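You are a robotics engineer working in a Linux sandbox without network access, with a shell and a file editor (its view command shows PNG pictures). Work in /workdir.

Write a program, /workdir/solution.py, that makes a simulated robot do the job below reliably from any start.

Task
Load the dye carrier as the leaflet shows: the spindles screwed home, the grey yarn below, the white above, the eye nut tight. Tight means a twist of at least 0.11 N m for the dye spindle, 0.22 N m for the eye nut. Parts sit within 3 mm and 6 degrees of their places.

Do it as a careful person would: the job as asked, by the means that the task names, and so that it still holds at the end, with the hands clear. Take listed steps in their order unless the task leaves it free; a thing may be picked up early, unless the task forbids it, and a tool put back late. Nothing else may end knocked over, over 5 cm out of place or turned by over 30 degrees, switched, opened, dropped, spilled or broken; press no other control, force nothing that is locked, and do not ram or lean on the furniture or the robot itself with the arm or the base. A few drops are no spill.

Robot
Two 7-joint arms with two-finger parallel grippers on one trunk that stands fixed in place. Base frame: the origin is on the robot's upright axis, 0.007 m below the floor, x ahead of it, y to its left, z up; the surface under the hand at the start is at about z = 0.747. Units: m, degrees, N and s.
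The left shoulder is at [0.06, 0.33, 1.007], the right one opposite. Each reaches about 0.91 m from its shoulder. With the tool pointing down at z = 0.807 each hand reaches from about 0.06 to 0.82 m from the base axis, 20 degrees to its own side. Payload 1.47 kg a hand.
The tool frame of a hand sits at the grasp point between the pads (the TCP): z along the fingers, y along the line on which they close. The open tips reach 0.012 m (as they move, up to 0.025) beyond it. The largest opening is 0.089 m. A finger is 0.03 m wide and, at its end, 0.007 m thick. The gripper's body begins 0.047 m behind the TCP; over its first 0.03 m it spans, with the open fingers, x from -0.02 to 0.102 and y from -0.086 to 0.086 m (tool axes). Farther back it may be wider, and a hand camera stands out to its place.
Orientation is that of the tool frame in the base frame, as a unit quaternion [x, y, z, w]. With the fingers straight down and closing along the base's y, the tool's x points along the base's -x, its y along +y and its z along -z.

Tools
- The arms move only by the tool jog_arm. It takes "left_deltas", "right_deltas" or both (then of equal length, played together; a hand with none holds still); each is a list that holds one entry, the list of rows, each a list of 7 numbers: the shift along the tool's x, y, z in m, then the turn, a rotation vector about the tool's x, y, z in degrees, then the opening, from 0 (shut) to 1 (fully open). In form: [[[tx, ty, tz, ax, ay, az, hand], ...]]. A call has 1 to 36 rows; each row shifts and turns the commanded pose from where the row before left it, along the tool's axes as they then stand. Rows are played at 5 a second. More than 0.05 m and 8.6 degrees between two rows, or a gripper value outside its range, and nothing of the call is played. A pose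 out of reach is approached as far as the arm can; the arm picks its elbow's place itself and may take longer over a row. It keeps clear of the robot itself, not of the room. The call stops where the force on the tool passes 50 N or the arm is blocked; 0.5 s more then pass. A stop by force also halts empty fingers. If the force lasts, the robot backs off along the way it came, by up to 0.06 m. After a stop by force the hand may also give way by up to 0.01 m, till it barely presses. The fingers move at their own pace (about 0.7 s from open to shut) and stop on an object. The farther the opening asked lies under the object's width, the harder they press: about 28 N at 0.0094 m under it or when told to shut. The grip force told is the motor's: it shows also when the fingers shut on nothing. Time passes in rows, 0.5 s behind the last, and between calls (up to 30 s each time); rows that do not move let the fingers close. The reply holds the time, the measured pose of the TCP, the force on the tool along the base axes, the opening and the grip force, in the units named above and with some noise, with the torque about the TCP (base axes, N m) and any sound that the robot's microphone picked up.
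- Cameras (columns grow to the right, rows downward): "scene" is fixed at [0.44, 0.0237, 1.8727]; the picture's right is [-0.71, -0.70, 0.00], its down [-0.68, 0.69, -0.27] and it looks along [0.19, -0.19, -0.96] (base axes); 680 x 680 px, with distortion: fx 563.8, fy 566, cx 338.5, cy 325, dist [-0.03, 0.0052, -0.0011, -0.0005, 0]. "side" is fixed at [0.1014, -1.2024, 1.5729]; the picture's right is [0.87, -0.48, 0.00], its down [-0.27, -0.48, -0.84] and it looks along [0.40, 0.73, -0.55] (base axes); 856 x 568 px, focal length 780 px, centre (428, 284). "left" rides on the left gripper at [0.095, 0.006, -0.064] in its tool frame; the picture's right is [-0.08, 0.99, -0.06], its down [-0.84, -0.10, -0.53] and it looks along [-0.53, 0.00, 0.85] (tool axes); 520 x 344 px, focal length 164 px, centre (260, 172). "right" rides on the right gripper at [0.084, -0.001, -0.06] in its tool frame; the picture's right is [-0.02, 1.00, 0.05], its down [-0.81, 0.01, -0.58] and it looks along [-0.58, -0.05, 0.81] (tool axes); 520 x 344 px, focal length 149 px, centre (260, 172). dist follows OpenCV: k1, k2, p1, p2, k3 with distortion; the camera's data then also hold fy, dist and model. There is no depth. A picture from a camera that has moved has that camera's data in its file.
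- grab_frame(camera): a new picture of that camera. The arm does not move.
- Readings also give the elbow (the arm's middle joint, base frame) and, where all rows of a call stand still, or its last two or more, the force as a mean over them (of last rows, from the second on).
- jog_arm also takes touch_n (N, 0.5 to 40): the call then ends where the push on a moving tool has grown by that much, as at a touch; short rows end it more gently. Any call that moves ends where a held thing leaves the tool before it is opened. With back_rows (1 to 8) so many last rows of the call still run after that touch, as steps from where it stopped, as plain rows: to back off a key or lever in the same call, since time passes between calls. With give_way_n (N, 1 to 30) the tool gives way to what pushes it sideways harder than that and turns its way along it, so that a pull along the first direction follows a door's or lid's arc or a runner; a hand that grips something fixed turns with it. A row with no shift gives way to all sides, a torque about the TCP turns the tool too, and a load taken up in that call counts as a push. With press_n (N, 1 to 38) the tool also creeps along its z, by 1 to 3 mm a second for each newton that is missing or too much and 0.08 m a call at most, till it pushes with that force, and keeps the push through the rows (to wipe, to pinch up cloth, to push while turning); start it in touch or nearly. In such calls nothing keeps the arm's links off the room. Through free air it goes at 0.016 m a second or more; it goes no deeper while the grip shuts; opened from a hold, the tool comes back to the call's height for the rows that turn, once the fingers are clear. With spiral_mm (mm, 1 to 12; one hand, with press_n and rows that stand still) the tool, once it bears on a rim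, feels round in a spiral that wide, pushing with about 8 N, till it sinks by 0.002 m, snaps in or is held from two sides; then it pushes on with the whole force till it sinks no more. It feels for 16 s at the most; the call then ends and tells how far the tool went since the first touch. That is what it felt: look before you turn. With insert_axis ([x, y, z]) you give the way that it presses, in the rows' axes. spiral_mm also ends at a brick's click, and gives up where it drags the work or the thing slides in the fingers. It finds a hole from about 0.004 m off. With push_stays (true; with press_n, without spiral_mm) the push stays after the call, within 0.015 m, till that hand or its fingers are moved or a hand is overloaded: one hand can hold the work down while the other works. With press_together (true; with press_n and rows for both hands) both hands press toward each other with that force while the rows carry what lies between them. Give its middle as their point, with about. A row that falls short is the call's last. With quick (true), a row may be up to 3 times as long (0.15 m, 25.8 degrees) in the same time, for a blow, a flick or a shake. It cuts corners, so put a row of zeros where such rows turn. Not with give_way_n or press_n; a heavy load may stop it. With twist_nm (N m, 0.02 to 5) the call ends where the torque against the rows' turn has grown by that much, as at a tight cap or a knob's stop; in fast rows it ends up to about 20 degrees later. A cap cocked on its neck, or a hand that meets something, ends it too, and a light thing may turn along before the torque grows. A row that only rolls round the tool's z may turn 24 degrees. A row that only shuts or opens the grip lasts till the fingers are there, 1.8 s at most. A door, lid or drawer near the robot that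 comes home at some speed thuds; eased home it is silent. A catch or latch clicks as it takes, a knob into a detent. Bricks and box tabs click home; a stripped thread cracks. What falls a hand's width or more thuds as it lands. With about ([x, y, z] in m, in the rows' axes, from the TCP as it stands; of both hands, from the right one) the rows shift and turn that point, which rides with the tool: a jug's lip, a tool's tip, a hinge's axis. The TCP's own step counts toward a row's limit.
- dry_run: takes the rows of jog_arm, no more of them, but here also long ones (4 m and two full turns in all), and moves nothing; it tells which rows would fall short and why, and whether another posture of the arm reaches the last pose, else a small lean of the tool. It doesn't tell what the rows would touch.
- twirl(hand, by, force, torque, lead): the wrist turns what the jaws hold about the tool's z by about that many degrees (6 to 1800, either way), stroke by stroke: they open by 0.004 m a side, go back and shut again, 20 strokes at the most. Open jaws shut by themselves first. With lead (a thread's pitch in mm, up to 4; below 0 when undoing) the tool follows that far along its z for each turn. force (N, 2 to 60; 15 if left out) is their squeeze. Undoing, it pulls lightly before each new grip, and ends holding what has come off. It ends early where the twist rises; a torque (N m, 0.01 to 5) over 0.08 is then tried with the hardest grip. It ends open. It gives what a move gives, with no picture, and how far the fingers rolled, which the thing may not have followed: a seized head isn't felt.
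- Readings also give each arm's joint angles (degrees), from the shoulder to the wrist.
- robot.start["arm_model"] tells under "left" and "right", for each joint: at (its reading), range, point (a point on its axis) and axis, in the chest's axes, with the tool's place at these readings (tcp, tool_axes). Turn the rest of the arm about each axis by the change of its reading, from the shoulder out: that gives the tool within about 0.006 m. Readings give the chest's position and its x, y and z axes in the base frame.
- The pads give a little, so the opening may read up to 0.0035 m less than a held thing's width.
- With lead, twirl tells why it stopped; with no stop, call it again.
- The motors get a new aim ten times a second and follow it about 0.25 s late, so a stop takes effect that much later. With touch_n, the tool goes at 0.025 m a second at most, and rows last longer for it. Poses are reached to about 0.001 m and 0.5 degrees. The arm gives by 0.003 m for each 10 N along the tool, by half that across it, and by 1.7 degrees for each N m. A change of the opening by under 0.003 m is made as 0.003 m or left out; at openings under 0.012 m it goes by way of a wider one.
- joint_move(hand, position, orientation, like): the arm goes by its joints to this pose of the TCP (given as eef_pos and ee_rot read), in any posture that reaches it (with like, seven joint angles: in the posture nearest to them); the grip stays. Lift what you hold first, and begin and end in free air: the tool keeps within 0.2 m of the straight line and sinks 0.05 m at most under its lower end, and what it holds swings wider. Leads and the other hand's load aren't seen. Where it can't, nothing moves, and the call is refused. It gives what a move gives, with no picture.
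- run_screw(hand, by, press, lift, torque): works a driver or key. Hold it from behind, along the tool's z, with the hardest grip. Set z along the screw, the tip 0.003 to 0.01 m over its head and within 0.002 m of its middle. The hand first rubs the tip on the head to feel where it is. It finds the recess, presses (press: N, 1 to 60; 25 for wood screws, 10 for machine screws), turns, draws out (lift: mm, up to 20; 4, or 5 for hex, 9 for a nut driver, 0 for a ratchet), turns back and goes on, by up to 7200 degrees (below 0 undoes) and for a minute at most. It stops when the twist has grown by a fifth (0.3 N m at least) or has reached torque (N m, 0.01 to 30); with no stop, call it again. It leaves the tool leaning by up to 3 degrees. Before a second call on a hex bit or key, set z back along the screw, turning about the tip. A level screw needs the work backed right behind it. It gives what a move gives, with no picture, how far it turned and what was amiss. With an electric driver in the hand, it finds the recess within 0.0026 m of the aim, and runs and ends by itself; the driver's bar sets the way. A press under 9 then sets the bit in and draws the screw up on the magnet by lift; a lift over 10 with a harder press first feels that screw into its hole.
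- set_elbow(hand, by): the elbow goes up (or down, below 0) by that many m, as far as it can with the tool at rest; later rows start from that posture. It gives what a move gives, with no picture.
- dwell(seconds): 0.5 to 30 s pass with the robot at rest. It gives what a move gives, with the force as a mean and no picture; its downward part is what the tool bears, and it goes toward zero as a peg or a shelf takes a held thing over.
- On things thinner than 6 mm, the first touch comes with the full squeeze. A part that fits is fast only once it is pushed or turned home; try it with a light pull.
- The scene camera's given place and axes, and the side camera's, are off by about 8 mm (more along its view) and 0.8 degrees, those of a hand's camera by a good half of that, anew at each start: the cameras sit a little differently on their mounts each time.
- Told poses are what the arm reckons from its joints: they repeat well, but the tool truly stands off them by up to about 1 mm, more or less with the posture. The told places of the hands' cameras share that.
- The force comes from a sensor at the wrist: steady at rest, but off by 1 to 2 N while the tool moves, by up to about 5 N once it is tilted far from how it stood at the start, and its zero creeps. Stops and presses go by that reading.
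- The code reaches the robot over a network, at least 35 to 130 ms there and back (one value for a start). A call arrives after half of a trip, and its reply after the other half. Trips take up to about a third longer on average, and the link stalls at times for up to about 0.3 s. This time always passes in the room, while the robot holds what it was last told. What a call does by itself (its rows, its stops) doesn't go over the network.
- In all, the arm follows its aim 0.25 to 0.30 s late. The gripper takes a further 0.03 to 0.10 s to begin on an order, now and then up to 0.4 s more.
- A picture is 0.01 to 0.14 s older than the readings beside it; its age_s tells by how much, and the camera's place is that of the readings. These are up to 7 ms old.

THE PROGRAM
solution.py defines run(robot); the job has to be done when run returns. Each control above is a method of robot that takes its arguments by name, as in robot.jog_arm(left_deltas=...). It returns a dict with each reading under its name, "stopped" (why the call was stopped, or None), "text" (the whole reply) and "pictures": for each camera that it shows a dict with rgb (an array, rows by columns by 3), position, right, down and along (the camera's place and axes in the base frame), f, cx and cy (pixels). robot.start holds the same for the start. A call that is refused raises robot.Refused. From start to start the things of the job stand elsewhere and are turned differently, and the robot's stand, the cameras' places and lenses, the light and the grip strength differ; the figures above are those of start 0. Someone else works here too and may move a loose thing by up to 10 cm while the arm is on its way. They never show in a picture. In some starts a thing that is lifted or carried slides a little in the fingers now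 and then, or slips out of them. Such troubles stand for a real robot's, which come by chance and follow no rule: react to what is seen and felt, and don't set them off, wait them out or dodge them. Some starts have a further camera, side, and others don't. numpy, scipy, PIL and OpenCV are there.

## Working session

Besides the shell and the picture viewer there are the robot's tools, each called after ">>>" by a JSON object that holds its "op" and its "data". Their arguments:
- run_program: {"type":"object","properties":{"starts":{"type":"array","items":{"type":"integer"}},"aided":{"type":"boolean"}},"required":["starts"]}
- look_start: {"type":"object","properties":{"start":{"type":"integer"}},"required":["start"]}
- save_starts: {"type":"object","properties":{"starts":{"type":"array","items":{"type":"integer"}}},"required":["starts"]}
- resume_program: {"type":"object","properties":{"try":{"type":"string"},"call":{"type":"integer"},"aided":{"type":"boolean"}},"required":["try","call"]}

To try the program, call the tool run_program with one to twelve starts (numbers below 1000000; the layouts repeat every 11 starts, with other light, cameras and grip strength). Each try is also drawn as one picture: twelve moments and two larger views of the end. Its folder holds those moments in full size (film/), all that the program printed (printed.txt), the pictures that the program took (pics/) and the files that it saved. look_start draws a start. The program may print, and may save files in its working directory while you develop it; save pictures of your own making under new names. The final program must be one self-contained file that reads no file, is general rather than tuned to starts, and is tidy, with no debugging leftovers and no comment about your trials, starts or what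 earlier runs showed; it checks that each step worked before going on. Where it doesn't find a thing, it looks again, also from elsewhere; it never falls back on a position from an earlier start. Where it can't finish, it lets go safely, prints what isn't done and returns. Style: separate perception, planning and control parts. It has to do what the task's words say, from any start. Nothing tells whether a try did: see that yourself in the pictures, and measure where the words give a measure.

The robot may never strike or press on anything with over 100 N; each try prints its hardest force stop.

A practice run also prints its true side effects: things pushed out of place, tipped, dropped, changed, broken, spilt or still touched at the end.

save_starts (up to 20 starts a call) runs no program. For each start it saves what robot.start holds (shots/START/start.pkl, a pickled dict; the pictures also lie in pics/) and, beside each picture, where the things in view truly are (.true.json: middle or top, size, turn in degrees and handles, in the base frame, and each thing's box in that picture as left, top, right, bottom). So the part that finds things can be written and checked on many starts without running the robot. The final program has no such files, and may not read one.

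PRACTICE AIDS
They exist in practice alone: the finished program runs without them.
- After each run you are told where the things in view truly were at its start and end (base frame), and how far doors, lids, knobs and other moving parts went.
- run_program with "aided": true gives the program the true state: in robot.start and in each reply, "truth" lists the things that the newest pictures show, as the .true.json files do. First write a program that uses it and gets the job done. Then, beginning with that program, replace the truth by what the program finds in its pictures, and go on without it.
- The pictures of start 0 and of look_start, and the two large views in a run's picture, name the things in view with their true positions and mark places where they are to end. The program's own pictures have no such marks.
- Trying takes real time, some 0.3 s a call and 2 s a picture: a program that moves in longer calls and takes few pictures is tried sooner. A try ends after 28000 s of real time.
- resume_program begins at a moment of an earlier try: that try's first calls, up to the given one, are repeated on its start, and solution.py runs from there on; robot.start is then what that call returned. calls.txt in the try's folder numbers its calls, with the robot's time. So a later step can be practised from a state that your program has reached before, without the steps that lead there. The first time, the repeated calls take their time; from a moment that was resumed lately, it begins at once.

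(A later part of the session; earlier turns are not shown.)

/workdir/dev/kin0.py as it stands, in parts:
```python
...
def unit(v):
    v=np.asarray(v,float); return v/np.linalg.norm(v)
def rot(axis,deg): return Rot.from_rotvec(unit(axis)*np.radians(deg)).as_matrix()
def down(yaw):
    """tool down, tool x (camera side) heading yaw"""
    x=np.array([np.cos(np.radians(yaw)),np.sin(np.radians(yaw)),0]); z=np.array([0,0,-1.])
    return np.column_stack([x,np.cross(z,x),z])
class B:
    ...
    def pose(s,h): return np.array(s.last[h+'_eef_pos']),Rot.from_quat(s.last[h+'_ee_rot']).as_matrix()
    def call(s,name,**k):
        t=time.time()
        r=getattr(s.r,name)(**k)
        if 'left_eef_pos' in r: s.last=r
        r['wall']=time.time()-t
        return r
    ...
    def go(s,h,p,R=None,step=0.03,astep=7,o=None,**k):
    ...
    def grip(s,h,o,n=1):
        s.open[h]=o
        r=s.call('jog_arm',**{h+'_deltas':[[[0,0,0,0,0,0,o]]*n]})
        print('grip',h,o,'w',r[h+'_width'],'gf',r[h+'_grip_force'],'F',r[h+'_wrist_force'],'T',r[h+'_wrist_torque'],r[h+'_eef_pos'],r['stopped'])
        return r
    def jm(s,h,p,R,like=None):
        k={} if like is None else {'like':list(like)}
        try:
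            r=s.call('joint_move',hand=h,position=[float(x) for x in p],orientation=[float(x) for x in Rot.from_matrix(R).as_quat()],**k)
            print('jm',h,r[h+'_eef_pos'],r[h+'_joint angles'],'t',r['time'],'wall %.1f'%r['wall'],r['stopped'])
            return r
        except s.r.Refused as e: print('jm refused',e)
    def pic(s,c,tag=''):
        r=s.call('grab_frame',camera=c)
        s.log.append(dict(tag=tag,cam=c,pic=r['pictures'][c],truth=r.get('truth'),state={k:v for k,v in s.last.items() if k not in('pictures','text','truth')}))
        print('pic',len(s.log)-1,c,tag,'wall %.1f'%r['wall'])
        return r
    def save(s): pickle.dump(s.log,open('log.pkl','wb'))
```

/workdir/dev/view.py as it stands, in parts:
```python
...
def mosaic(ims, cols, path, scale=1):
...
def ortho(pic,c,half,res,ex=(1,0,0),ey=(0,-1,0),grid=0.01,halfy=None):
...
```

View /workdir/v/a.png

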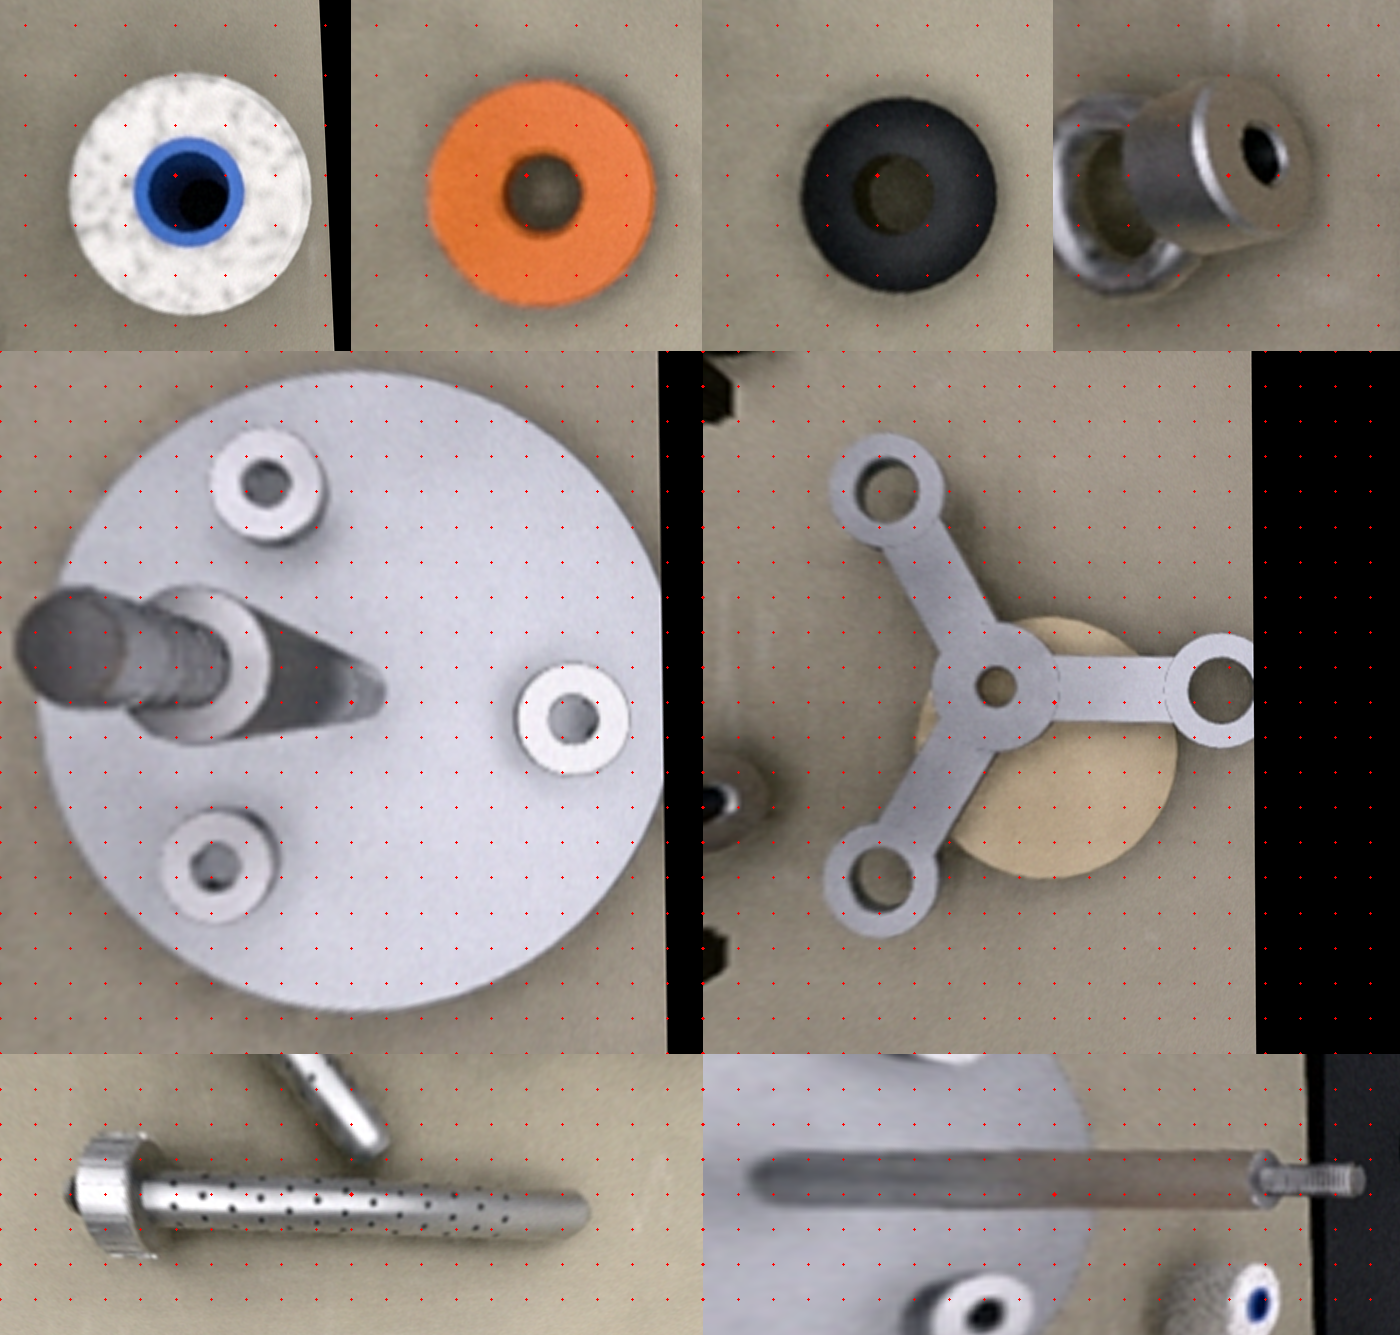

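View /workdir/v/b.png

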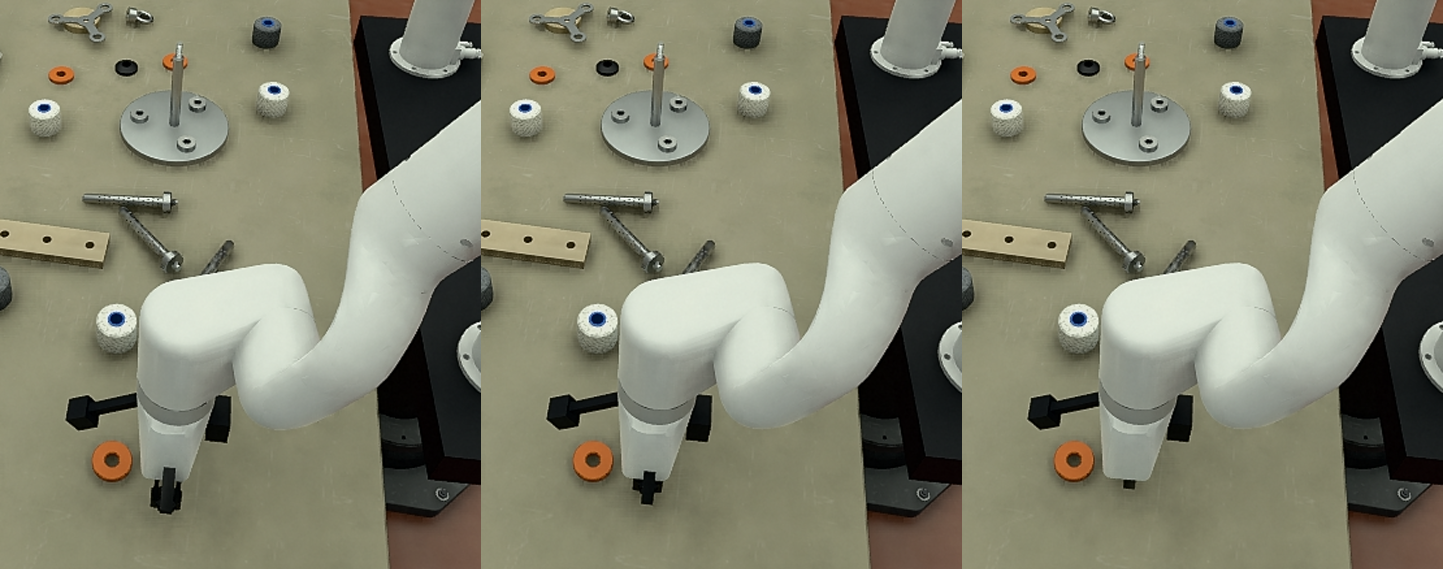

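```bash
cd /workdir && cat > dev/e2.py <<'EOF'
def frame(z,x):
    z=unit(z); x=unit(np.asarray(x,float)-z*np.dot(x,z)); return np.column_stack([x,np.cross(z,x),z])
def short(r):
    print('   >>',' | '.join(l for l in r['text'].split('\n') if not any(l.startswith(k) for k in ('chest','right_','left_elbow','left_ee_rot'))))
def run(robot):
    b=B(robot)
    try:
        b.jm('right',[0.25,-0.6,1.05],down(-55),like=[-55,-20,0,110,0,80,0])
        R=frame([1,0,0.3],[0,0,1])
        b.jm('left',[0.5,0.25,1.6],R,like=[0,-20,0,70,0,150,0])
        for o in (1,0.6,0.17):
            b.grip('left',o); b.pic('scene','front%g'%o)
        b.go('left',[0.5,0.25,1.6],R@rot([0,0,1],70)); b.pic('scene','side'); 
        b.go('left',[0.5,0.25,1.6],R@rot([0,0,1],110)); b.pic('scene','side'); 
        b.grip('left',0.5)
        # spindle: pick
        ax=rot([0,0,1],-2.4)@np.array([np.cos(np.radians(4)),0,-np.sin(np.radians(4))])  # stud->tip
        c=np.array([0.565,0.118,0.7605]); tz=0.7485
        al=25
        z=np.array([-np.sin(np.radians(al)),0,-np.cos(np.radians(al))]); z=rot([0,0,1],-2.4)@z
        R=frame(z,ax)
        g=c+ax*0.01
        low=0.025*np.cos(np.radians(al))+0.012*np.sin(np.radians(al))
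        p=g-z*((tz+0.002+low-g[2])/np.cos(np.radians(al)))
        b.jm('left',p+[0,0,0.2],R,like=[20,10,0,100,0,50,0])
        b.go('left',p+[0,0,0.03],R)
        b.go('left',p,R,step=0.01)
        b.grip('left',0); b.pic('left','held')
        p1,R1=b.pose('left')
        stud=R1.T@(c-ax*0.071-p1); axl=R1.T@ax
        b.go('left',p+[0,0,0.2],R); short(b.call('dwell',seconds=1)); b.pic('left','held')
        boss=np.array([0.511,-0.063,0])+0.063*np.array([np.cos(np.radians(113)),np.sin(np.radians(113)),0])
        hd=np.array([np.cos(np.radians(-30)),np.sin(np.radians(-30)),0])
        R2=frame([0,0,1],hd)@frame(axl,[0,0,1]).T
        tgt=boss+[0,0,0.79]-R2@stud
        b.go('left',tgt+[0,0.05,0.08],R2);b.pic('left','held')
        b.go('left',tgt,R2);b.go('left',tgt,R2);b.pic('left','over');b.pic('side')
        r=b.go('left',tgt-[0,0,0.04],R2,step=0.002,touch_n=3); short(r); 
        pp,RR=b.pose('left'); print('stud at',pp+RR@stud)
        b.pic('left','touch');b.pic('side')
        r=b.call('jog_arm',left_deltas=[[[0,0,0,0,0,0,0]]*5],press_n=8,spiral_mm=5,insert_axis=[float(x) for x in RR.T@[0,0,-1]]); short(r)
        pp,RR=b.pose('left'); print('stud at',pp+RR@stud)
        b.pic('left','in');b.pic('side')
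        b.grip('left',0.5);b.pic('left','let go')
        b.go('left',pp-0.06*RR[:,2],RR);b.pic('left','let go');b.pic('side')
        b.go('left',pp-0.06*RR[:,2]+[0,0,0.1],RR)
        b.go('left',boss+[0,0,0.98],down(23)); b.pic('left','above')
    finally:
        b.save()
EOF
cat dev/kin0.py dev/e2.py > solution.py
```

```text
(no output)
```

>>> {"op": "run_program", "data": {"starts": [4], "aided": true}}

```text
start 4: the program ran to its end; ended at 66 s after 41 calls; force stops 0; side effects: none; picture: runs/004_start4/film.png
truly, at the start (base frame, m): carrier base middle [0.511, -0.063, 0.834], turned -97.0 degrees; grey trial package middle [0.724, 0.553, 0.77], turned -179.0 degrees; white trial package middle [0.35, -0.134, 0.77], turned -162.0 degrees; package spacer middle [0.521, -0.246, 0.753], turned 72.0 degrees; sealing cone middle [0.736, 0.429, 0.755], turned 51.0 degrees; grey trial package middle [0.356, -0.335, 0.77], turned 34.0 degrees; white trial package middle [0.557, 0.352, 0.77], turned -71.0 degrees; package spacer middle [0.542, 0.517, 0.753], turned 59.0 degrees; sealing cone middle [0.608, -0.218, 0.755], turned 108.0 degrees; grey trial package middle [0.728, 0.308, 0.77], turned 70.0 degrees; white trial package middle [0.723, -0.043, 0.77], turned 58.0 degrees; package spacer middle [0.721, -0.182, 0.753], turned -165.0 degrees; sealing cone middle [0.817, 0.068, 0.755], turned 18.0 degrees; star plate middle [0.714, -0.341, 0.765], turned -91.0 degrees; thick washer middle [0.887, 0.245, 0.752], turned 103.0 degrees; dye spindle middle [0.565, 0.118, 0.76], turned -77.0 degrees
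truly, at the end (base frame, m): carrier base middle [0.511, -0.063, 0.834], turned -97.0 degrees; grey trial package middle [0.724, 0.553, 0.77], turned -179.0 degrees; white trial package middle [0.35, -0.134, 0.77], turned -162.0 degrees; package spacer middle [0.521, -0.246, 0.753], turned 72.0 degrees; sealing cone middle [0.736, 0.429, 0.755], turned 51.0 degrees; grey trial package middle [0.356, -0.335, 0.77], turned 34.0 degrees; white trial package middle [0.557, 0.352, 0.77], turned -71.0 degrees; package spacer middle [0.542, 0.517, 0.753], turned 59.0 degrees; sealing cone middle [0.608, -0.218, 0.755], turned 108.0 degrees; grey trial package middle [0.728, 0.308, 0.77], turned 70.0 degrees; white trial package middle [0.723, -0.043, 0.77], turned 58.0 degrees; package spacer middle [0.721, -0.182, 0.753], turned -165.0 degrees; sealing cone middle [0.817, 0.068, 0.755], turned 18.0 degrees; star plate middle [0.714, -0.341, 0.765], turned -91.0 degrees; thick washer middle [0.887, 0.245, 0.752], turned 103.0 degrees; dye spindle middle [0.419, 0.029, 0.768], turned -83.0 degrees
 -5.5] t 33.5 wall 3.1 None
pic 7 left held wall 0.7
go left [0.4644 0.0081 0.8813] err [ 1.  -0.4 -0.6] ang 0.25 F [0.2, -0.1, -0.9] w 0.0149 q [20.2, 32.7, 28.4, 149.8, 19.6, -73.3, -14.9] t 35.0 wall 1.2 None
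go left [0.4644 0.0081 0.8813] err [-0.6  0.1  0.4] ang 0.43 F [0.2, -0.1, -1.0] w 0.0149 q [20.2, 31.7, 28.7, 150.3, 20.2, -72.3, -15.1] t 35.9 wall 0.6 None
pic 8 left over wall 0.4
pic 9 side  wall 0.6
go left [0.4644 0.0081 0.8413] err [-0.2 -0.4 23.8] ang 0.29 F [0.5, -0.2, 0.0] w 0.0149 q [21.1, 36.5, 27.2, 148.7, 18.5, -76.0, -15.1] t 38.9 wall 2.3 stopped in row 11 (left hand): the force on the tool changed by as much as was asked; the commanded pose now lies on the row's line, as far along as the tool got
   >> time: 38.9 | left_eef_pos: [0.4642, 0.0077, 0.8651] | left_wrist_force: [0.5, -0.2, 0.0] | left_wrist_torque: [-0.01, 0.0, -0.01] | left_width: 0.0149 | left_grip_force: 28.1 | left_joint angles: [21.1, 36.5, 27.2, 148.7, 18.5, -76.0, -15.1] | left joints allow a turn about the tool's z of: [300.0, -280.0] | stopped in row 11 (left hand): the force on the tool changed by as much as was asked; the commanded pose now lies on the row's line, as far along as the tool got
stud at [ 0.4865358  -0.00567573  0.77396559]
pic 10 left touch wall 0.7
pic 11 side  wall 0.6
   >> time: 56.4 | left_eef_pos: [0.4693, 0.008, 0.8616] | left_wrist_force: [-0.9, -0.9, 6.9] | left_mean force: [-0.58, -0.11, 6.77] | left_wrist_torque: [-0.15, -0.05, -0.02] | left_width: 0.0151 | left_grip_force: 28.0 | left_joint angles: [22.4, 37.8, 26.4, 147.2, 20.2, -76.7, -14.8] | left joints allow a turn about the tool's z of: [300.0, -280.0] | the left tool went since the first touch: [0.0048, 0.0008, -0.0034]
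stud at [ 0.49247758 -0.00494279  0.77061339]
pic 12 left in wall 0.6
pic 13 side  wall 0.6
grip left 0.5 w 0.0444 gf 0.1 F [0.0, 0.0, 0.0] T [0.0, 0.0, 0.0] [0.4686, 0.0076, 0.8616] None
pic 14 left let go wall 0.4
go left [0.4197 0.0347 0.8822] err [ 1.2  1.6 -3.3] ang 0.40 F [0.3, -0.2, 0.1] w 0.0444 q [22.5, 31.4, 29.3, 158.4, 23.7, -80.9, -11.6] t 60.0 wall 0.9 None
pic 15 left let go wall 0.4
pic 16 side  wall 0.5
go left [0.4197 0.0347 0.9822] err [ 0.6 -0.9 -0.6] ang 0.53 F [0.2, -0.2, 0.2] w 0.0444 q [20.1, -1.0, 35.9, 163.2, 32.7, -54.0, -9.5] t 61.6 wall 0.7 None
go left [ 0.4864 -0.005   0.98  ] err [-0.4 -0.1  0.4] ang 0.32 F [0.3, -0.3, -0.1] w 0.0444 q [-81.1, -40.2, 98.3, 95.5, 40.3, 80.4, 34.9] t 65.4 wall 2.2 None
pic 17 left above wall 0.5
```

```bash
cd /workdir && head -24 runs/004_start4/printed.txt | cut -c1-260| grep -v ^pic; python3 -c "
import sys; sys.path.insert(0,'dev')
from view import *
from kin0 import *
L=pickle.load(open('runs/004_start4/log.pkl','rb'))
P=lambda i:L[i]['pic']
a=[]
for i in range(5):
    s=L[i]['state']; p=np.array(s['left_eef_pos']); R=Rot.from_quat(s['left_ee_rot']).as_matrix()
    a.append(ortho(P(i),p-0.09*R[:,2],0.12,0.0005,ex=R[:,1] if i<3 else R[:,0],ey=R[:,2],halfy=0.14))
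mosaic(a,3,'v/a.png')
mosaic([P(i)['rgb'][:,90:430] for i in (5,7,8,10,12,14)]+[cv2.resize(P(i)['rgb'][130:300,390:560],(340,340)) for i in (11,13)],4,'v/b.png',1.15)
"
```

```text
jm right [0.2497, -0.5993, 1.05] [-53.8, -29.4, -0.8, 130.8, -0.4, 78.5, 0.6] t 3.8 wall 1.9 None
jm left [0.5, 0.25, 1.5998] [80.5, -38.0, -31.6, 92.1, -103.3, 41.9, 63.6] t 8.9 wall 2.5 None
grip left 1 w 0.0888 gf 0.0 F [0.1, -0.1, 0.7] T [-0.01, 0.09, 0.02] [0.5, 0.25, 1.5998] None
grip left 0.6 w 0.0528 gf 0.0 F [0.2, -0.2, 0.4] T [-0.01, 0.04, 0.03] [0.5, 0.25, 1.5998] None
grip left 0.17 w 0.0149 gf 0.1 F [0.1, -0.3, 0.4] T [-0.02, 0.05, 0.05] [0.5, 0.2501, 1.5998] None
go left [0.5  0.25 1.6 ] err [0.  0.  0.2] ang 0.17 F [0.1, -0.3, 0.5] w 0.0149 q [73.9, -35.6, -30.5, 91.9, -100.1, 37.3, -4.7] t 15.2 wall 1.2 None
go left [0.5  0.25 1.6 ] err [ 0.1 -0.2  0. ] ang 0.34 F [0.1, -0.2, 0.4] w 0.0149 q [70.1, -34.2, -29.5, 91.8, -98.5, 35.4, -44.0] t 17.1 wall 0.8 None
grip left 0.5 w 0.0439 gf 0.1 F [0.1, -0.2, 0.2] T [-0.01, 0.02, 0.04] [0.5001, 0.2498, 1.6] None
jm left [0.5837, 0.1174, 0.9781] [15.4, 47.4, 7.6, 44.9, 2.7, 111.8, 19.8] t 21.2 wall 1.4 None
go left [0.5836 0.1172 0.8082] err [ 0.5 -0.7  0.7] ang 0.30 F [0.2, -0.3, 0.6] w 0.0439 q [13.5, 49.6, 9.1, 69.1, 0.6, 85.2, 18.2] t 23.1 wall 0.9 None
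go left [0.5836 0.1172 0.7782] err [2.8 1.6 5.1] ang 0.28 F [0.8, 2.0, 8.8] w 0.0449 q [13.5, 52.1, 8.8, 69.2, 0.5, 82.8, 17.7] t 24.5 wall 1.0 None
grip left 0 w 0.0156 gf 27.5 F [0.3, 1.9, 11.5] T [0.01, 0.01, 0.14] [0.587, 0.1176, 0.7846] None
go left [0.5836 0.1172 0.9782] err [-3.  -0.7 -6.9] ang 0.61 F [0.0, 0.3, -1.3] w 0.0149 q [14.6, 46.4, 9.5, 47.9, 1.5, 110.2, 20.4] t 28.2 wall 2.1 None
   >> time: 29.8 | left_eef_pos: [0.581, 0.1167, 0.9717] | left_wrist_force: [-0.2, 0.1, -1.3] | left_mean force: [-0.02, 0.21, -1.26] | left_wrist_torque: [-0.02, -0.07, 0.02] | left_width: 0.0149 | left_grip_force: 27.4 | left_joint angles: [14.6, 46.4, 9.5,
go left [0.4644 0.0581 0.9613] err [-0.3  0.6  0.1] ang 0.20 F [-0.2, 0.2, -1.2] w 0.0149 q [12.6, 6.1, 27.3, 161.7, 12.2, -57.4, -5.5] t 33.5 wall 3.1 None
go left [0.4644 0.0081 0.8813] err [ 1.  -0.4 -0.6] ang 0.25 F [0.2, -0.1, -0.9] w 0.0149 q [20.2, 32.7, 28.4, 149.8, 19.6, -73.3, -14.9] t 35.0 wall 1.2 None
```

View /workdir/v/a.png

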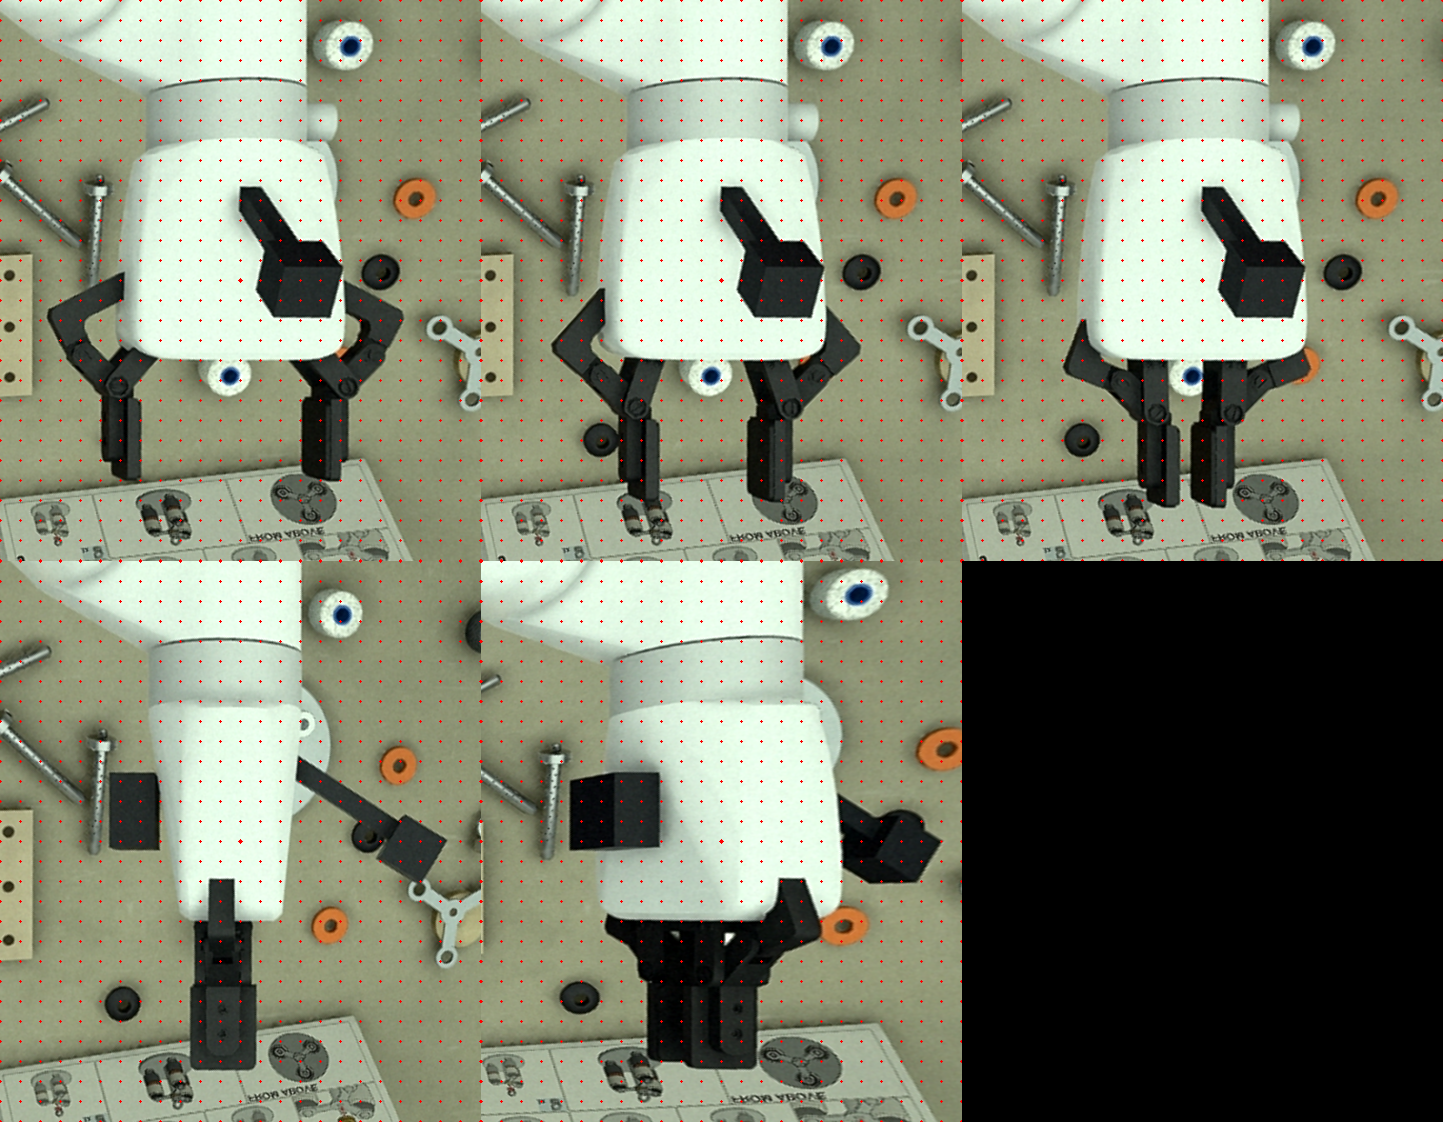

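View /workdir/v/b.png

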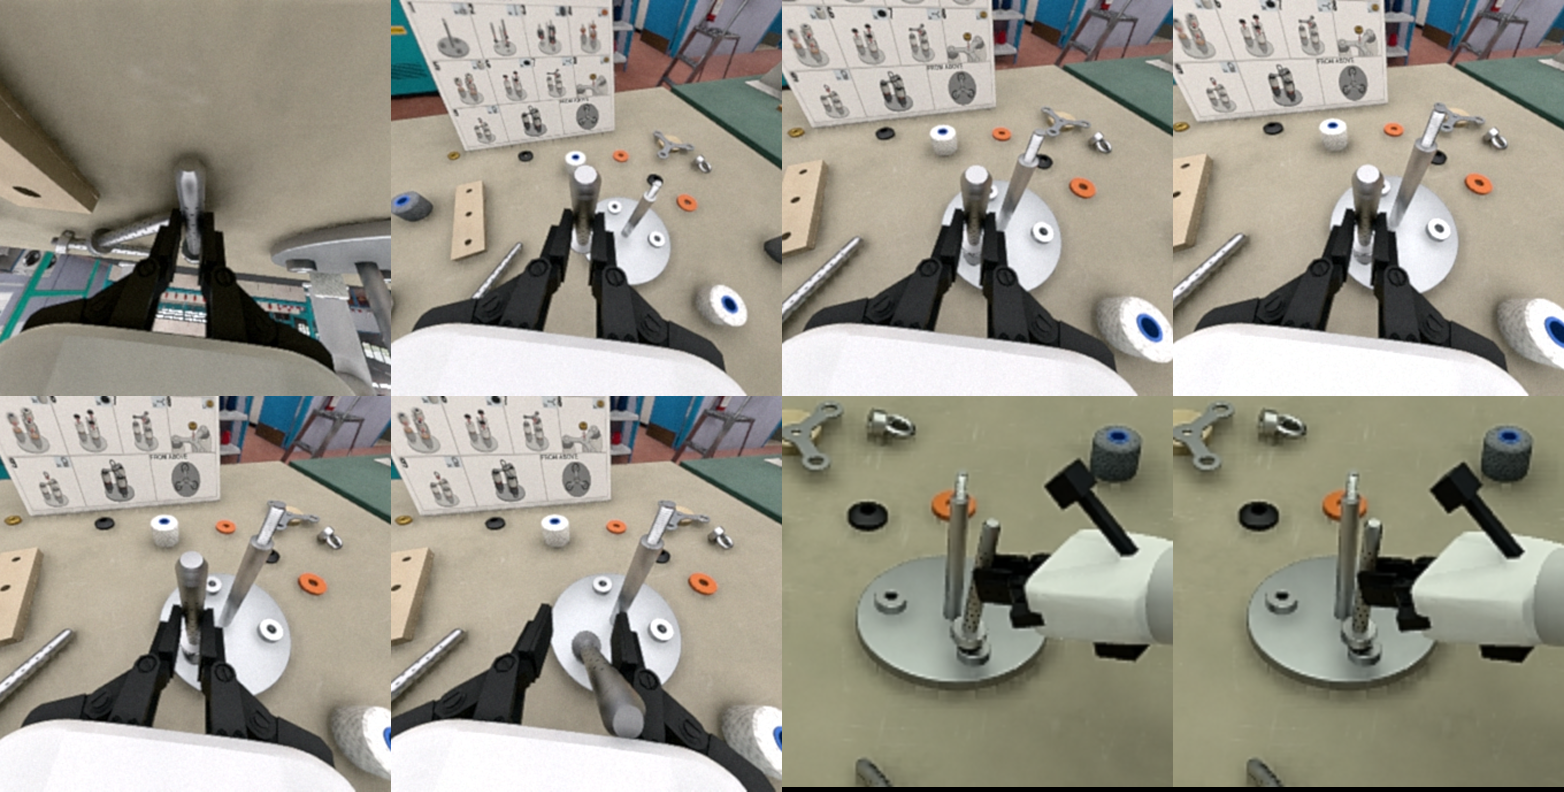

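```bash
cd /workdir
cat > dev/kin0.py <<'EOF'
import numpy as np, pickle, time
from scipy.spatial.transform import Rotation as Rot

def unit(v):
    v=np.asarray(v,float); return v/np.linalg.norm(v)
def rot(axis,deg): return Rot.from_rotvec(unit(axis)*np.radians(deg)).as_matrix()
def head(yaw): return np.array([np.cos(np.radians(yaw)),np.sin(np.radians(yaw)),0])
def frame(z,x):
    z=unit(z); x=unit(np.asarray(x,float)-z*np.dot(x,z)); return np.column_stack([x,np.cross(z,x),z])
def down(yaw): return frame([0,0,-1],head(yaw))
def short(r,h):
    keep=[l for l in r['text'].split('\n') if not l.startswith(('chest','left_','right_')) and 'joints allow' not in l]
    print('   >>',h,r[h+'_eef_pos'],'F',r.get(h+'_mean force',r[h+'_wrist_force']),'T',r[h+'_wrist_torque'],'w',r[h+'_width'],r[h+'_grip_force'],'q7',r[h+'_joint angles'][6],' | '.join(keep))
class B:
    def __init__(s,robot):
        s.r=robot; s.last=robot.start; s.open={h:0 if robot.start[h+'_grip_force']>10 else min(1,robot.start[h+'_width']/0.0887) for h in('left','right')}; s.log=[]
        s.cmd={h:s.pose(h) for h in('left','right')}; s.quiet=True
    def pose(s,h): return np.array(s.last[h+'_eef_pos']),Rot.from_quat(s.last[h+'_ee_rot']).as_matrix()
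    def call(s,name,**k):
        r=getattr(s.r,name)(**k)
        if 'left_eef_pos' in r: s.last=r
        return r
    def sync(s,h): s.cmd[h]=s.pose(h)
    def rows(s,h,p,R,step=0.03,astep=7,o=None):
        p0,R0=s.cmd[h]
        if o is not None: s.open[h]=o
        rv=Rot.from_matrix(R0.T@R).as_rotvec()
        n=int(max(1,np.ceil(np.linalg.norm(p-p0)/step),np.ceil(np.degrees(np.linalg.norm(rv))/astep)))
        out=[];Rc=R0
        for i in range(n):
            out.append([*(Rc.T@(p-p0)/n),*np.degrees(rv/n),s.open[h]]); Rc=Rc@Rot.from_rotvec(rv/n).as_matrix()
        return [[float(x) for x in r] for r in out]
    def go(s,h,p,R=None,step=0.03,astep=7,o=None,settle=0,v=False,**k):
        if R is None: R=s.cmd[h][1]
        p=np.asarray(p,float); p0=s.cmd[h][0]
        rows=s.rows(h,p,R,step,astep,o)+[[0,0,0,0,0,0,s.open[h]]]*settle
        for i in range(0,len(rows),36):
            r=s.call('jog_arm',**{h+'_deltas':[rows[i:i+36]]},**k)
            if r['stopped']: break
        pp,RR=s.pose(h)
        s.cmd[h]=(p,R)
        if r['stopped']:
            d=unit(p-p0+1e-9); s.cmd[h]=(p0+d*np.dot(pp-p0,d),R) if 'touch_n' in k else (pp,RR)
        extra=[l for l in r['text'].split('\n') if not l.startswith(('chest','left_','right_','time')) and 'joints allow' not in l]
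        if v or extra or np.linalg.norm(pp-p)>0.003 or np.linalg.norm(r[h+'_wrist_force'])>3:
            print('go',h,pp,'err',np.round((pp-p)*1000,1),'ang',np.round(np.degrees(Rot.from_matrix(RR@R.T).as_rotvec()),2),'F',r[h+'_wrist_force'],'w',r[h+'_width'],'t',r['time'],[e[:150] for e in extra])
        return r
    def grip(s,h,o,n=1):
        s.open[h]=o
        r=s.call('jog_arm',**{h+'_deltas':[[[0,0,0,0,0,0,o]]*n]})
        print('grip',o,end=''); short(r,h)
        return r
    def jm(s,h,p,R,like=None):
        k={} if like is None else {'like':list(like)}
        try:
            r=s.call('joint_move',hand=h,position=[float(x) for x in p],orientation=[float(x) for x in Rot.from_matrix(R).as_quat()],**k)
            s.cmd[h]=(np.asarray(p,float),R)
            print('jm',h,r[h+'_eef_pos'],r[h+'_joint angles'],'t',r['time'],r['stopped'])
            return r
        except s.r.Refused as e: print('jm refused',e)
    def pic(s,c,tag=''):
        r=s.call('grab_frame',camera=c)
        s.log.append(dict(tag=tag,cam=c,pic=r['pictures'][c],truth=r.get('truth'),state={k:v for k,v in s.last.items() if k not in('pictures','text','truth')}))
        print('pic',len(s.log)-1,c,tag)
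        return r
    def truth(s,name,cam='scene'):
        r=s.pic(cam); t=[t for t in r['truth'] if name in t['name']]
        print('   TRUTH',[(x['name'][:12],x['centre'],x['yaw'],x['tilt']) for x in t]); return t
    def save(s): pickle.dump(s.log,open('log.pkl','wb')); print(' '*1800)
EOF
cat > dev/e3.py <<'EOF'
def run(robot):
    b=B(robot)
    try:
        b.jm('right',[0.45,-0.2,1.15],down(30),like=[20,-20,0,110,0,80,0])
        b.grip('left',0.35)
        ax=rot([0,0,1],-2.4)@np.array([np.cos(np.radians(4)),0,-np.sin(np.radians(4))])  # stud->tip
        c=np.array([0.565,0.118,0.7605]); tz=0.7485
        R=frame(np.array([0,0,-1])-ax*np.dot(ax,[0,0,-1]),-ax)
        g=c-ax*0.025
        p=g.copy(); p[2]=tz+0.028
        b.jm('left',p+[0,0,0.2],R,like=[20,10,0,100,0,50,-150])
        b.go('left',p+[0,0,0.03],R,v=True)
        b.go('left',p+[0,0,0.03],R,v=True)
        b.go('left',p+[0,0,0.03],R,v=True,settle=5)
        b.go('left',p,R,step=0.01,v=True,settle=2)
        b.grip('left',0); b.pic('left','held')
        p1,R1=b.pose('left')
        tip=R1.T@(c+ax*0.071-p1)
        b.go('left',p+[0,0,0.25],R)
        R2=frame([0,-1,0],[0,0,-1]); p2=np.array([0.42,0.05,1.05])
        b.jm('left',p2,R2)
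        b.truth('spindle','side')
        t=p2+R2@tip; print('tip',t)
        b.go('right',t+[0,0,0.06],down(0),o=0.45); b.pic('right')
        b.go('right',t+[0,0,-0.015],down(0),step=0.01,settle=2,v=True); b.pic('right')
        r=b.grip('right',0); short(r,'left')
        b.grip('left',0.5); b.go('left',p2+[0,0.08,0]); b.pic('left'); b.pic('right'); b.truth('spindle','side'); print(b.pose('right'))
        b.go('left',p2+[0,0.25,0])
        boss=np.array([0.511,-0.063,0])+0.063*head(113)
        b.go('right',boss+[0,0,1.1],down(113))
        b.go('right',boss+[0,0,0.785+0.127],settle=2,v=True); b.pic('right'); b.truth('spindle','side')
        b.go('right',boss+[0,0,0.75+0.127],step=0.001,touch_n=3); b.truth('spindle','side')
        r=b.call('jog_arm',right_deltas=[[[0,0,0,0,0,0,0]]*5],press_n=5); short(r,'right');b.truth('spindle','side')
        r=b.call('jog_arm',right_deltas=[[[0,0,0,0,0,10,0]]*12],press_n=5,twist_nm=0.2); short(r,'right');b.truth('spindle','side')
        b.grip('right',0.3);b.truth('spindle','side')
        r=b.call('twirl',hand='right',by=360,force=20,torque=0.15,lead=2); short(r,'right');b.truth('spindle','side')
        r=b.call('twirl',hand='right',by=1800,force=20,torque=0.15,lead=2); short(r,'right');b.truth('spindle','side');b.truth('base','side')
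    finally:
        b.save()
EOF
cat dev/kin0.py dev/e3.py > solution.py
```

```text
(no output)
```

>>> {"op": "run_program", "data": {"starts": [4], "aided": true}}

```text
start 4: the program ran to its end; ended at 72 s after 40 calls; force stops 0; side effects: none; picture: runs/005_start4/film.png
truly, at the start (base frame, m): carrier base middle [0.511, -0.063, 0.834], turned -97.0 degrees; grey trial package middle [0.724, 0.553, 0.77], turned -179.0 degrees; white trial package middle [0.35, -0.134, 0.77], turned -162.0 degrees; package spacer middle [0.521, -0.246, 0.753], turned 72.0 degrees; sealing cone middle [0.736, 0.429, 0.755], turned 51.0 degrees; grey trial package middle [0.356, -0.335, 0.77], turned 34.0 degrees; white trial package middle [0.557, 0.352, 0.77], turned -71.0 degrees; package spacer middle [0.542, 0.517, 0.753], turned 59.0 degrees; sealing cone middle [0.608, -0.218, 0.755], turned 108.0 degrees; grey trial package middle [0.728, 0.308, 0.77], turned 70.0 degrees; white trial package middle [0.723, -0.043, 0.77], turned 58.0 degrees; package spacer middle [0.721, -0.182, 0.753], turned -165.0 degrees; sealing cone middle [0.817, 0.068, 0.755], turned 18.0 degrees; star plate middle [0.714, -0.341, 0.765], turned -91.0 degrees; thick washer middle [0.887, 0.245, 0.752], turned 103.0 degrees; dye spindle middle [0.565, 0.118, 0.76], turned -77.0 degrees
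truly, at the end (base frame, m): carrier base middle [0.511, -0.063, 0.834], turned -97.0 degrees; grey trial package middle [0.724, 0.553, 0.77], turned -179.0 degrees; white trial package middle [0.35, -0.134, 0.77], turned -162.0 degrees; package spacer middle [0.521, -0.246, 0.753], turned 72.0 degrees; sealing cone middle [0.736, 0.429, 0.755], turned 51.0 degrees; grey trial package middle [0.356, -0.335, 0.77], turned 34.0 degrees; white trial package middle [0.557, 0.352, 0.77], turned -71.0 degrees; package spacer middle [0.542, 0.517, 0.753], turned 59.0 degrees; sealing cone middle [0.608, -0.218, 0.755], turned 108.0 degrees; grey trial package middle [0.728, 0.308, 0.77], turned 70.0 degrees; white trial package middle [0.723, -0.043, 0.77], turned 58.0 degrees; package spacer middle [0.721, -0.182, 0.753], turned -165.0 degrees; sealing cone middle [0.817, 0.068, 0.755], turned 18.0 degrees; star plate middle [0.714, -0.341, 0.765], turned -91.0 degrees; thick washer middle [0.887, 0.245, 0.752], turned 103.0 degrees; dye spindle middle [0.302, 0.17, 0.761], turned -67.0 degrees
 0.1 q7 45.3 time: 50.9
pic 12 side 
   TRUTH [('dye spindle', [0.488, -0.007, 0.844], 97.0, 3)]
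   >> right [0.4876, -0.0045, 0.8971] F [-0.26, -0.13, 0.13] T [0.03, -0.05, 0.0] w 0.0 22.8 q7 -21.8 time: 69.9 | fingers rolled: 110.0 | strokes: 2 | stopped: the grip shut on nothing
pic 13 side 
   TRUTH [('dye spindle', [0.302, 0.17, 0.761], -67.0, 94)]
   >> right [0.4876, -0.0045, 0.8971] F [-0.28, -0.12, 0.09] T [0.03, -0.05, 0.0] w 0.0 22.8 q7 -21.8 time: 72.2 | fingers rolled: 0.0 | strokes: 0 | stopped: the jaws are shut, and hold nothing
pic 14 side 
   TRUTH [('dye spindle', [0.302, 0.17, 0.761], -67.0, 94)]
pic 15 side 
   TRUTH [('carrier base', [0.511, -0.063, 0.834], -97.0, 0)]
```

```bash
cd /workdir && cat $(ls -d runs/*_start* | tail -1)/printed.txt | cut -c1-400
```

```text
jm right [0.4497, -0.2006, 1.1498] [19.7, -11.3, -1.1, 98.9, -0.3, 92.1, -11.5] t 3.5 None
grip 0.35   >> left [0.4057, 0.2222, 1.1004] F [0.09, 0.18, 0.0] T [-0.03, 0.01, -0.01] w 0.0307 0.0 q7 -157.0 time: 4.7
jm left [0.54, 0.1193, 0.9764] [3.6, 14.0, 22.1, 98.3, -4.0, 72.5, -155.8] t 6.4 None
go left [0.5405 0.1192 0.8059] err [ 0.4  0.2 -0.6] ang [ 0.26  0.01 -0.02] F [0.1, -0.1, 0.3] w 0.0307 t 8.2 []
go left [0.5403 0.1195 0.8061] err [ 0.2  0.5 -0.4] ang [ 0.14 -0.1  -0.01] F [0.0, -0.1, -0.1] w 0.0307 t 9.1 []
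go left [0.5403 0.1194 0.8061] err [ 0.2  0.4 -0.4] ang [ 0.14 -0.1  -0.01] F [0.0, 0.1, 0.0] w 0.0307 t 10.9 []
go left [0.5397 0.1188 0.776 ] err [-0.4 -0.2 -0.5] ang [ 0.14 -0.1  -0.01] F [0.0, 0.3, 0.2] w 0.0307 t 12.7 []
grip 0   >> left [0.5396, 0.1188, 0.7762] F [0.03, 0.1, 0.39] T [-0.04, -0.04, -0.01] w 0.0149 27.8 q7 -151.1 time: 14.0
pic 0 left held
jm left [0.4196, 0.0507, 1.0498] [11.3, -6.1, -5.1, 143.2, 93.9, 85.6, 42.5] t 22.6 None
pic 1 side 
   TRUTH [('dye spindle', [0.42, 0.037, 1.076], 104.0, 0)]
tip [0.42023394 0.03594285 1.14742048]
pic 2 right 
go right [0.4202 0.0359 1.1323] err [-0.  -0.  -0.1] ang [0.   0.   0.11] F [-0.1, -0.1, -0.1] w 0.0401 t 27.9 []
pic 3 right 
grip 0   >> right [0.4202, 0.0359, 1.1325] F [-0.07, 0.04, -0.16] T [0.03, 0.05, 0.04] w 0.0149 27.7 q7 47.0 time: 29.3
   >> left [0.4195, 0.0502, 1.0496] F [-0.01, 0.01, -1.43] T [0.0, -0.07, -0.05] w 0.0149 27.5 q7 42.5 time: 29.3
grip 0.5   >> left [0.4194, 0.0502, 1.0496] F [0.04, 0.09, -0.41] T [-0.04, 0.0, 0.0] w 0.0439 0.0 q7 42.5 time: 30.5
pic 4 left 
pic 5 right 
pic 6 side 
   TRUTH [('dye spindle', [0.42, 0.036, 1.075], 103.0, 0)]
(array([0.4203, 0.0358, 1.132 ]), array([[ 1.,  0.,  0.],
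       [ 0., -1.,  0.],
       [ 0.,  0., -1.]]))
go right [ 0.4858 -0.0042  0.9113] err [-0.6  0.8 -0.7] ang [-0.13  0.22  0.1 ] F [-0.2, 0.1, 0.1] w 0.0149 t 40.7 []
pic 7 right 
pic 8 side 
   TRUTH [('dye spindle', [0.486, -0.005, 0.855], -143.0, 0)]
go right [ 0.486  -0.0046  0.9011] err [-0.4  0.4 24.1] ang [-0.13  0.22  0.1 ] F [-0.3, -0.3, 0.0] w 0.0149 t 44.4 ["stopped in row 14 (right hand): the force on the tool changed by as much as was asked; the commanded pose now lies on the row's line, as far along as "]
pic 9 side 
   TRUTH [('dye spindle', [0.486, -0.005, 0.844], -144.0, 0)]
   >> right [0.4862, -0.0044, 0.901] F [-1.19, -1.14, 4.58] T [-0.05, 0.08, 0.0] w 0.0149 27.5 q7 -71.0 time: 46.1
pic 10 side 
   TRUTH [('dye spindle', [0.486, -0.005, 0.844], -144.0, 1)]
   >> right [0.4874, -0.0039, 0.901] F [-1.1, -0.1, 6.6] T [-0.09, 0.01, 0.0] w 0.0149 28.0 q7 45.3 time: 49.3
pic 11 side 
   TRUTH [('dye spindle', [0.487, -0.004, 0.844], 97.0, 0)]
grip 0.3   >> right [0.4873, -0.004, 0.9009] F [-0.39, 0.23, 0.6] T [-0.05, -0.08, 0.0] w 0.0259 0.1 q7 45.3 time: 50.9
pic 12 side 
   TRUTH [('dye spindle', [0.488, -0.007, 0.844], 97.0, 3)]
   >> right [0.4876, -0.0045, 0.8971] F [-0.26, -0.13, 0.13] T [0.03, -0.05, 0.0] w 0.0 22.8 q7 -21.8 time: 69.9 | fingers rolled: 110.0 | strokes: 2 | stopped: the grip shut on nothing
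pic 13 side 
   TRUTH [('dye spindle', [0.302, 0.17, 0.761], -67.0, 94)]
   >> right [0.4876, -0.0045, 0.8971] F [-0.28, -0.12, 0.09] T [0.03, -0.05, 0.0] w 0.0 22.8 q7 -21.8 time: 72.2 | fingers rolled: 0.0 | strokes: 0 | stopped: the jaws are shut, and hold nothing
pic 14 side 
   TRUTH [('dye spindle', [0.302, 0.17, 0.761], -67.0, 94)]
pic 15 side 
   TRUTH [('carrier base', [0.511, -0.063, 0.834], -97.0, 0)]
                                                                                                                                                                                                                                                                                                                                                                                                                
```

```bash
cd /workdir && sed -n 20,28p runs/005_start4/calls.txt | tr '\n' ';'; cat > dev/e4.py <<'EOF'
def run(robot):
    b=B(robot)
    try:
        boss=np.array([0.511,-0.063,0])+0.059*head(113)
        b.go('right',boss+[0,0,1.1],down(113))
        b.go('right',boss+[0,0,0.785+0.127],settle=2,v=True); b.pic('right'); b.truth('spindle','side')
        b.go('right',boss+[0,0,0.75+0.127],step=0.001,touch_n=3); b.truth('spindle','side')
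        r=b.call('jog_arm',right_deltas=[[[0,0,0,0,0,0,0]]*5],press_n=5); short(r,'right');b.truth('spindle','side')
        r=b.call('jog_arm',right_deltas=[[[0,0,0,0,0,10,0]]*12],press_n=5,twist_nm=0.2); short(r,'right');b.truth('spindle','side')
        r=b.call('jog_arm',right_deltas=[[[0,0,0,0,0,10,0]]*12],press_n=5,twist_nm=0.2); short(r,'right');b.truth('spindle','side')
        b.sync('right'); p=b.cmd['right'][0]
        b.go('right',p+[0,0,0.005],step=0.0005,touch_n=8,v=True); b.truth('spindle','side')
        b.go('right',p,step=0.001,v=True)
        b.grip('right',0.3);b.truth('spindle','side')
        r=b.call('twirl',hand='right',by=360,force=20,torque=0.15,lead=2); short(r,'right');b.truth('spindle','side')
        r=b.call('twirl',hand='right',by=1800,force=20,torque=0.15,lead=2); short(r,'right');b.truth('spindle','side');b.truth('base','side')
    finally:
        b.save()
EOF
cat dev/kin0.py dev/e4.py > solution.py
```

```text
20 31.9 s grab_frame;21 32.0 s grab_frame;22 32.1 s grab_frame;23 34.1 s jog_arm;24 38.3 s jog_arm;25 40.7 s jog_arm;26 40.8 s grab_frame;27 40.9 s grab_frame;28 44.4 s jog_arm;
```

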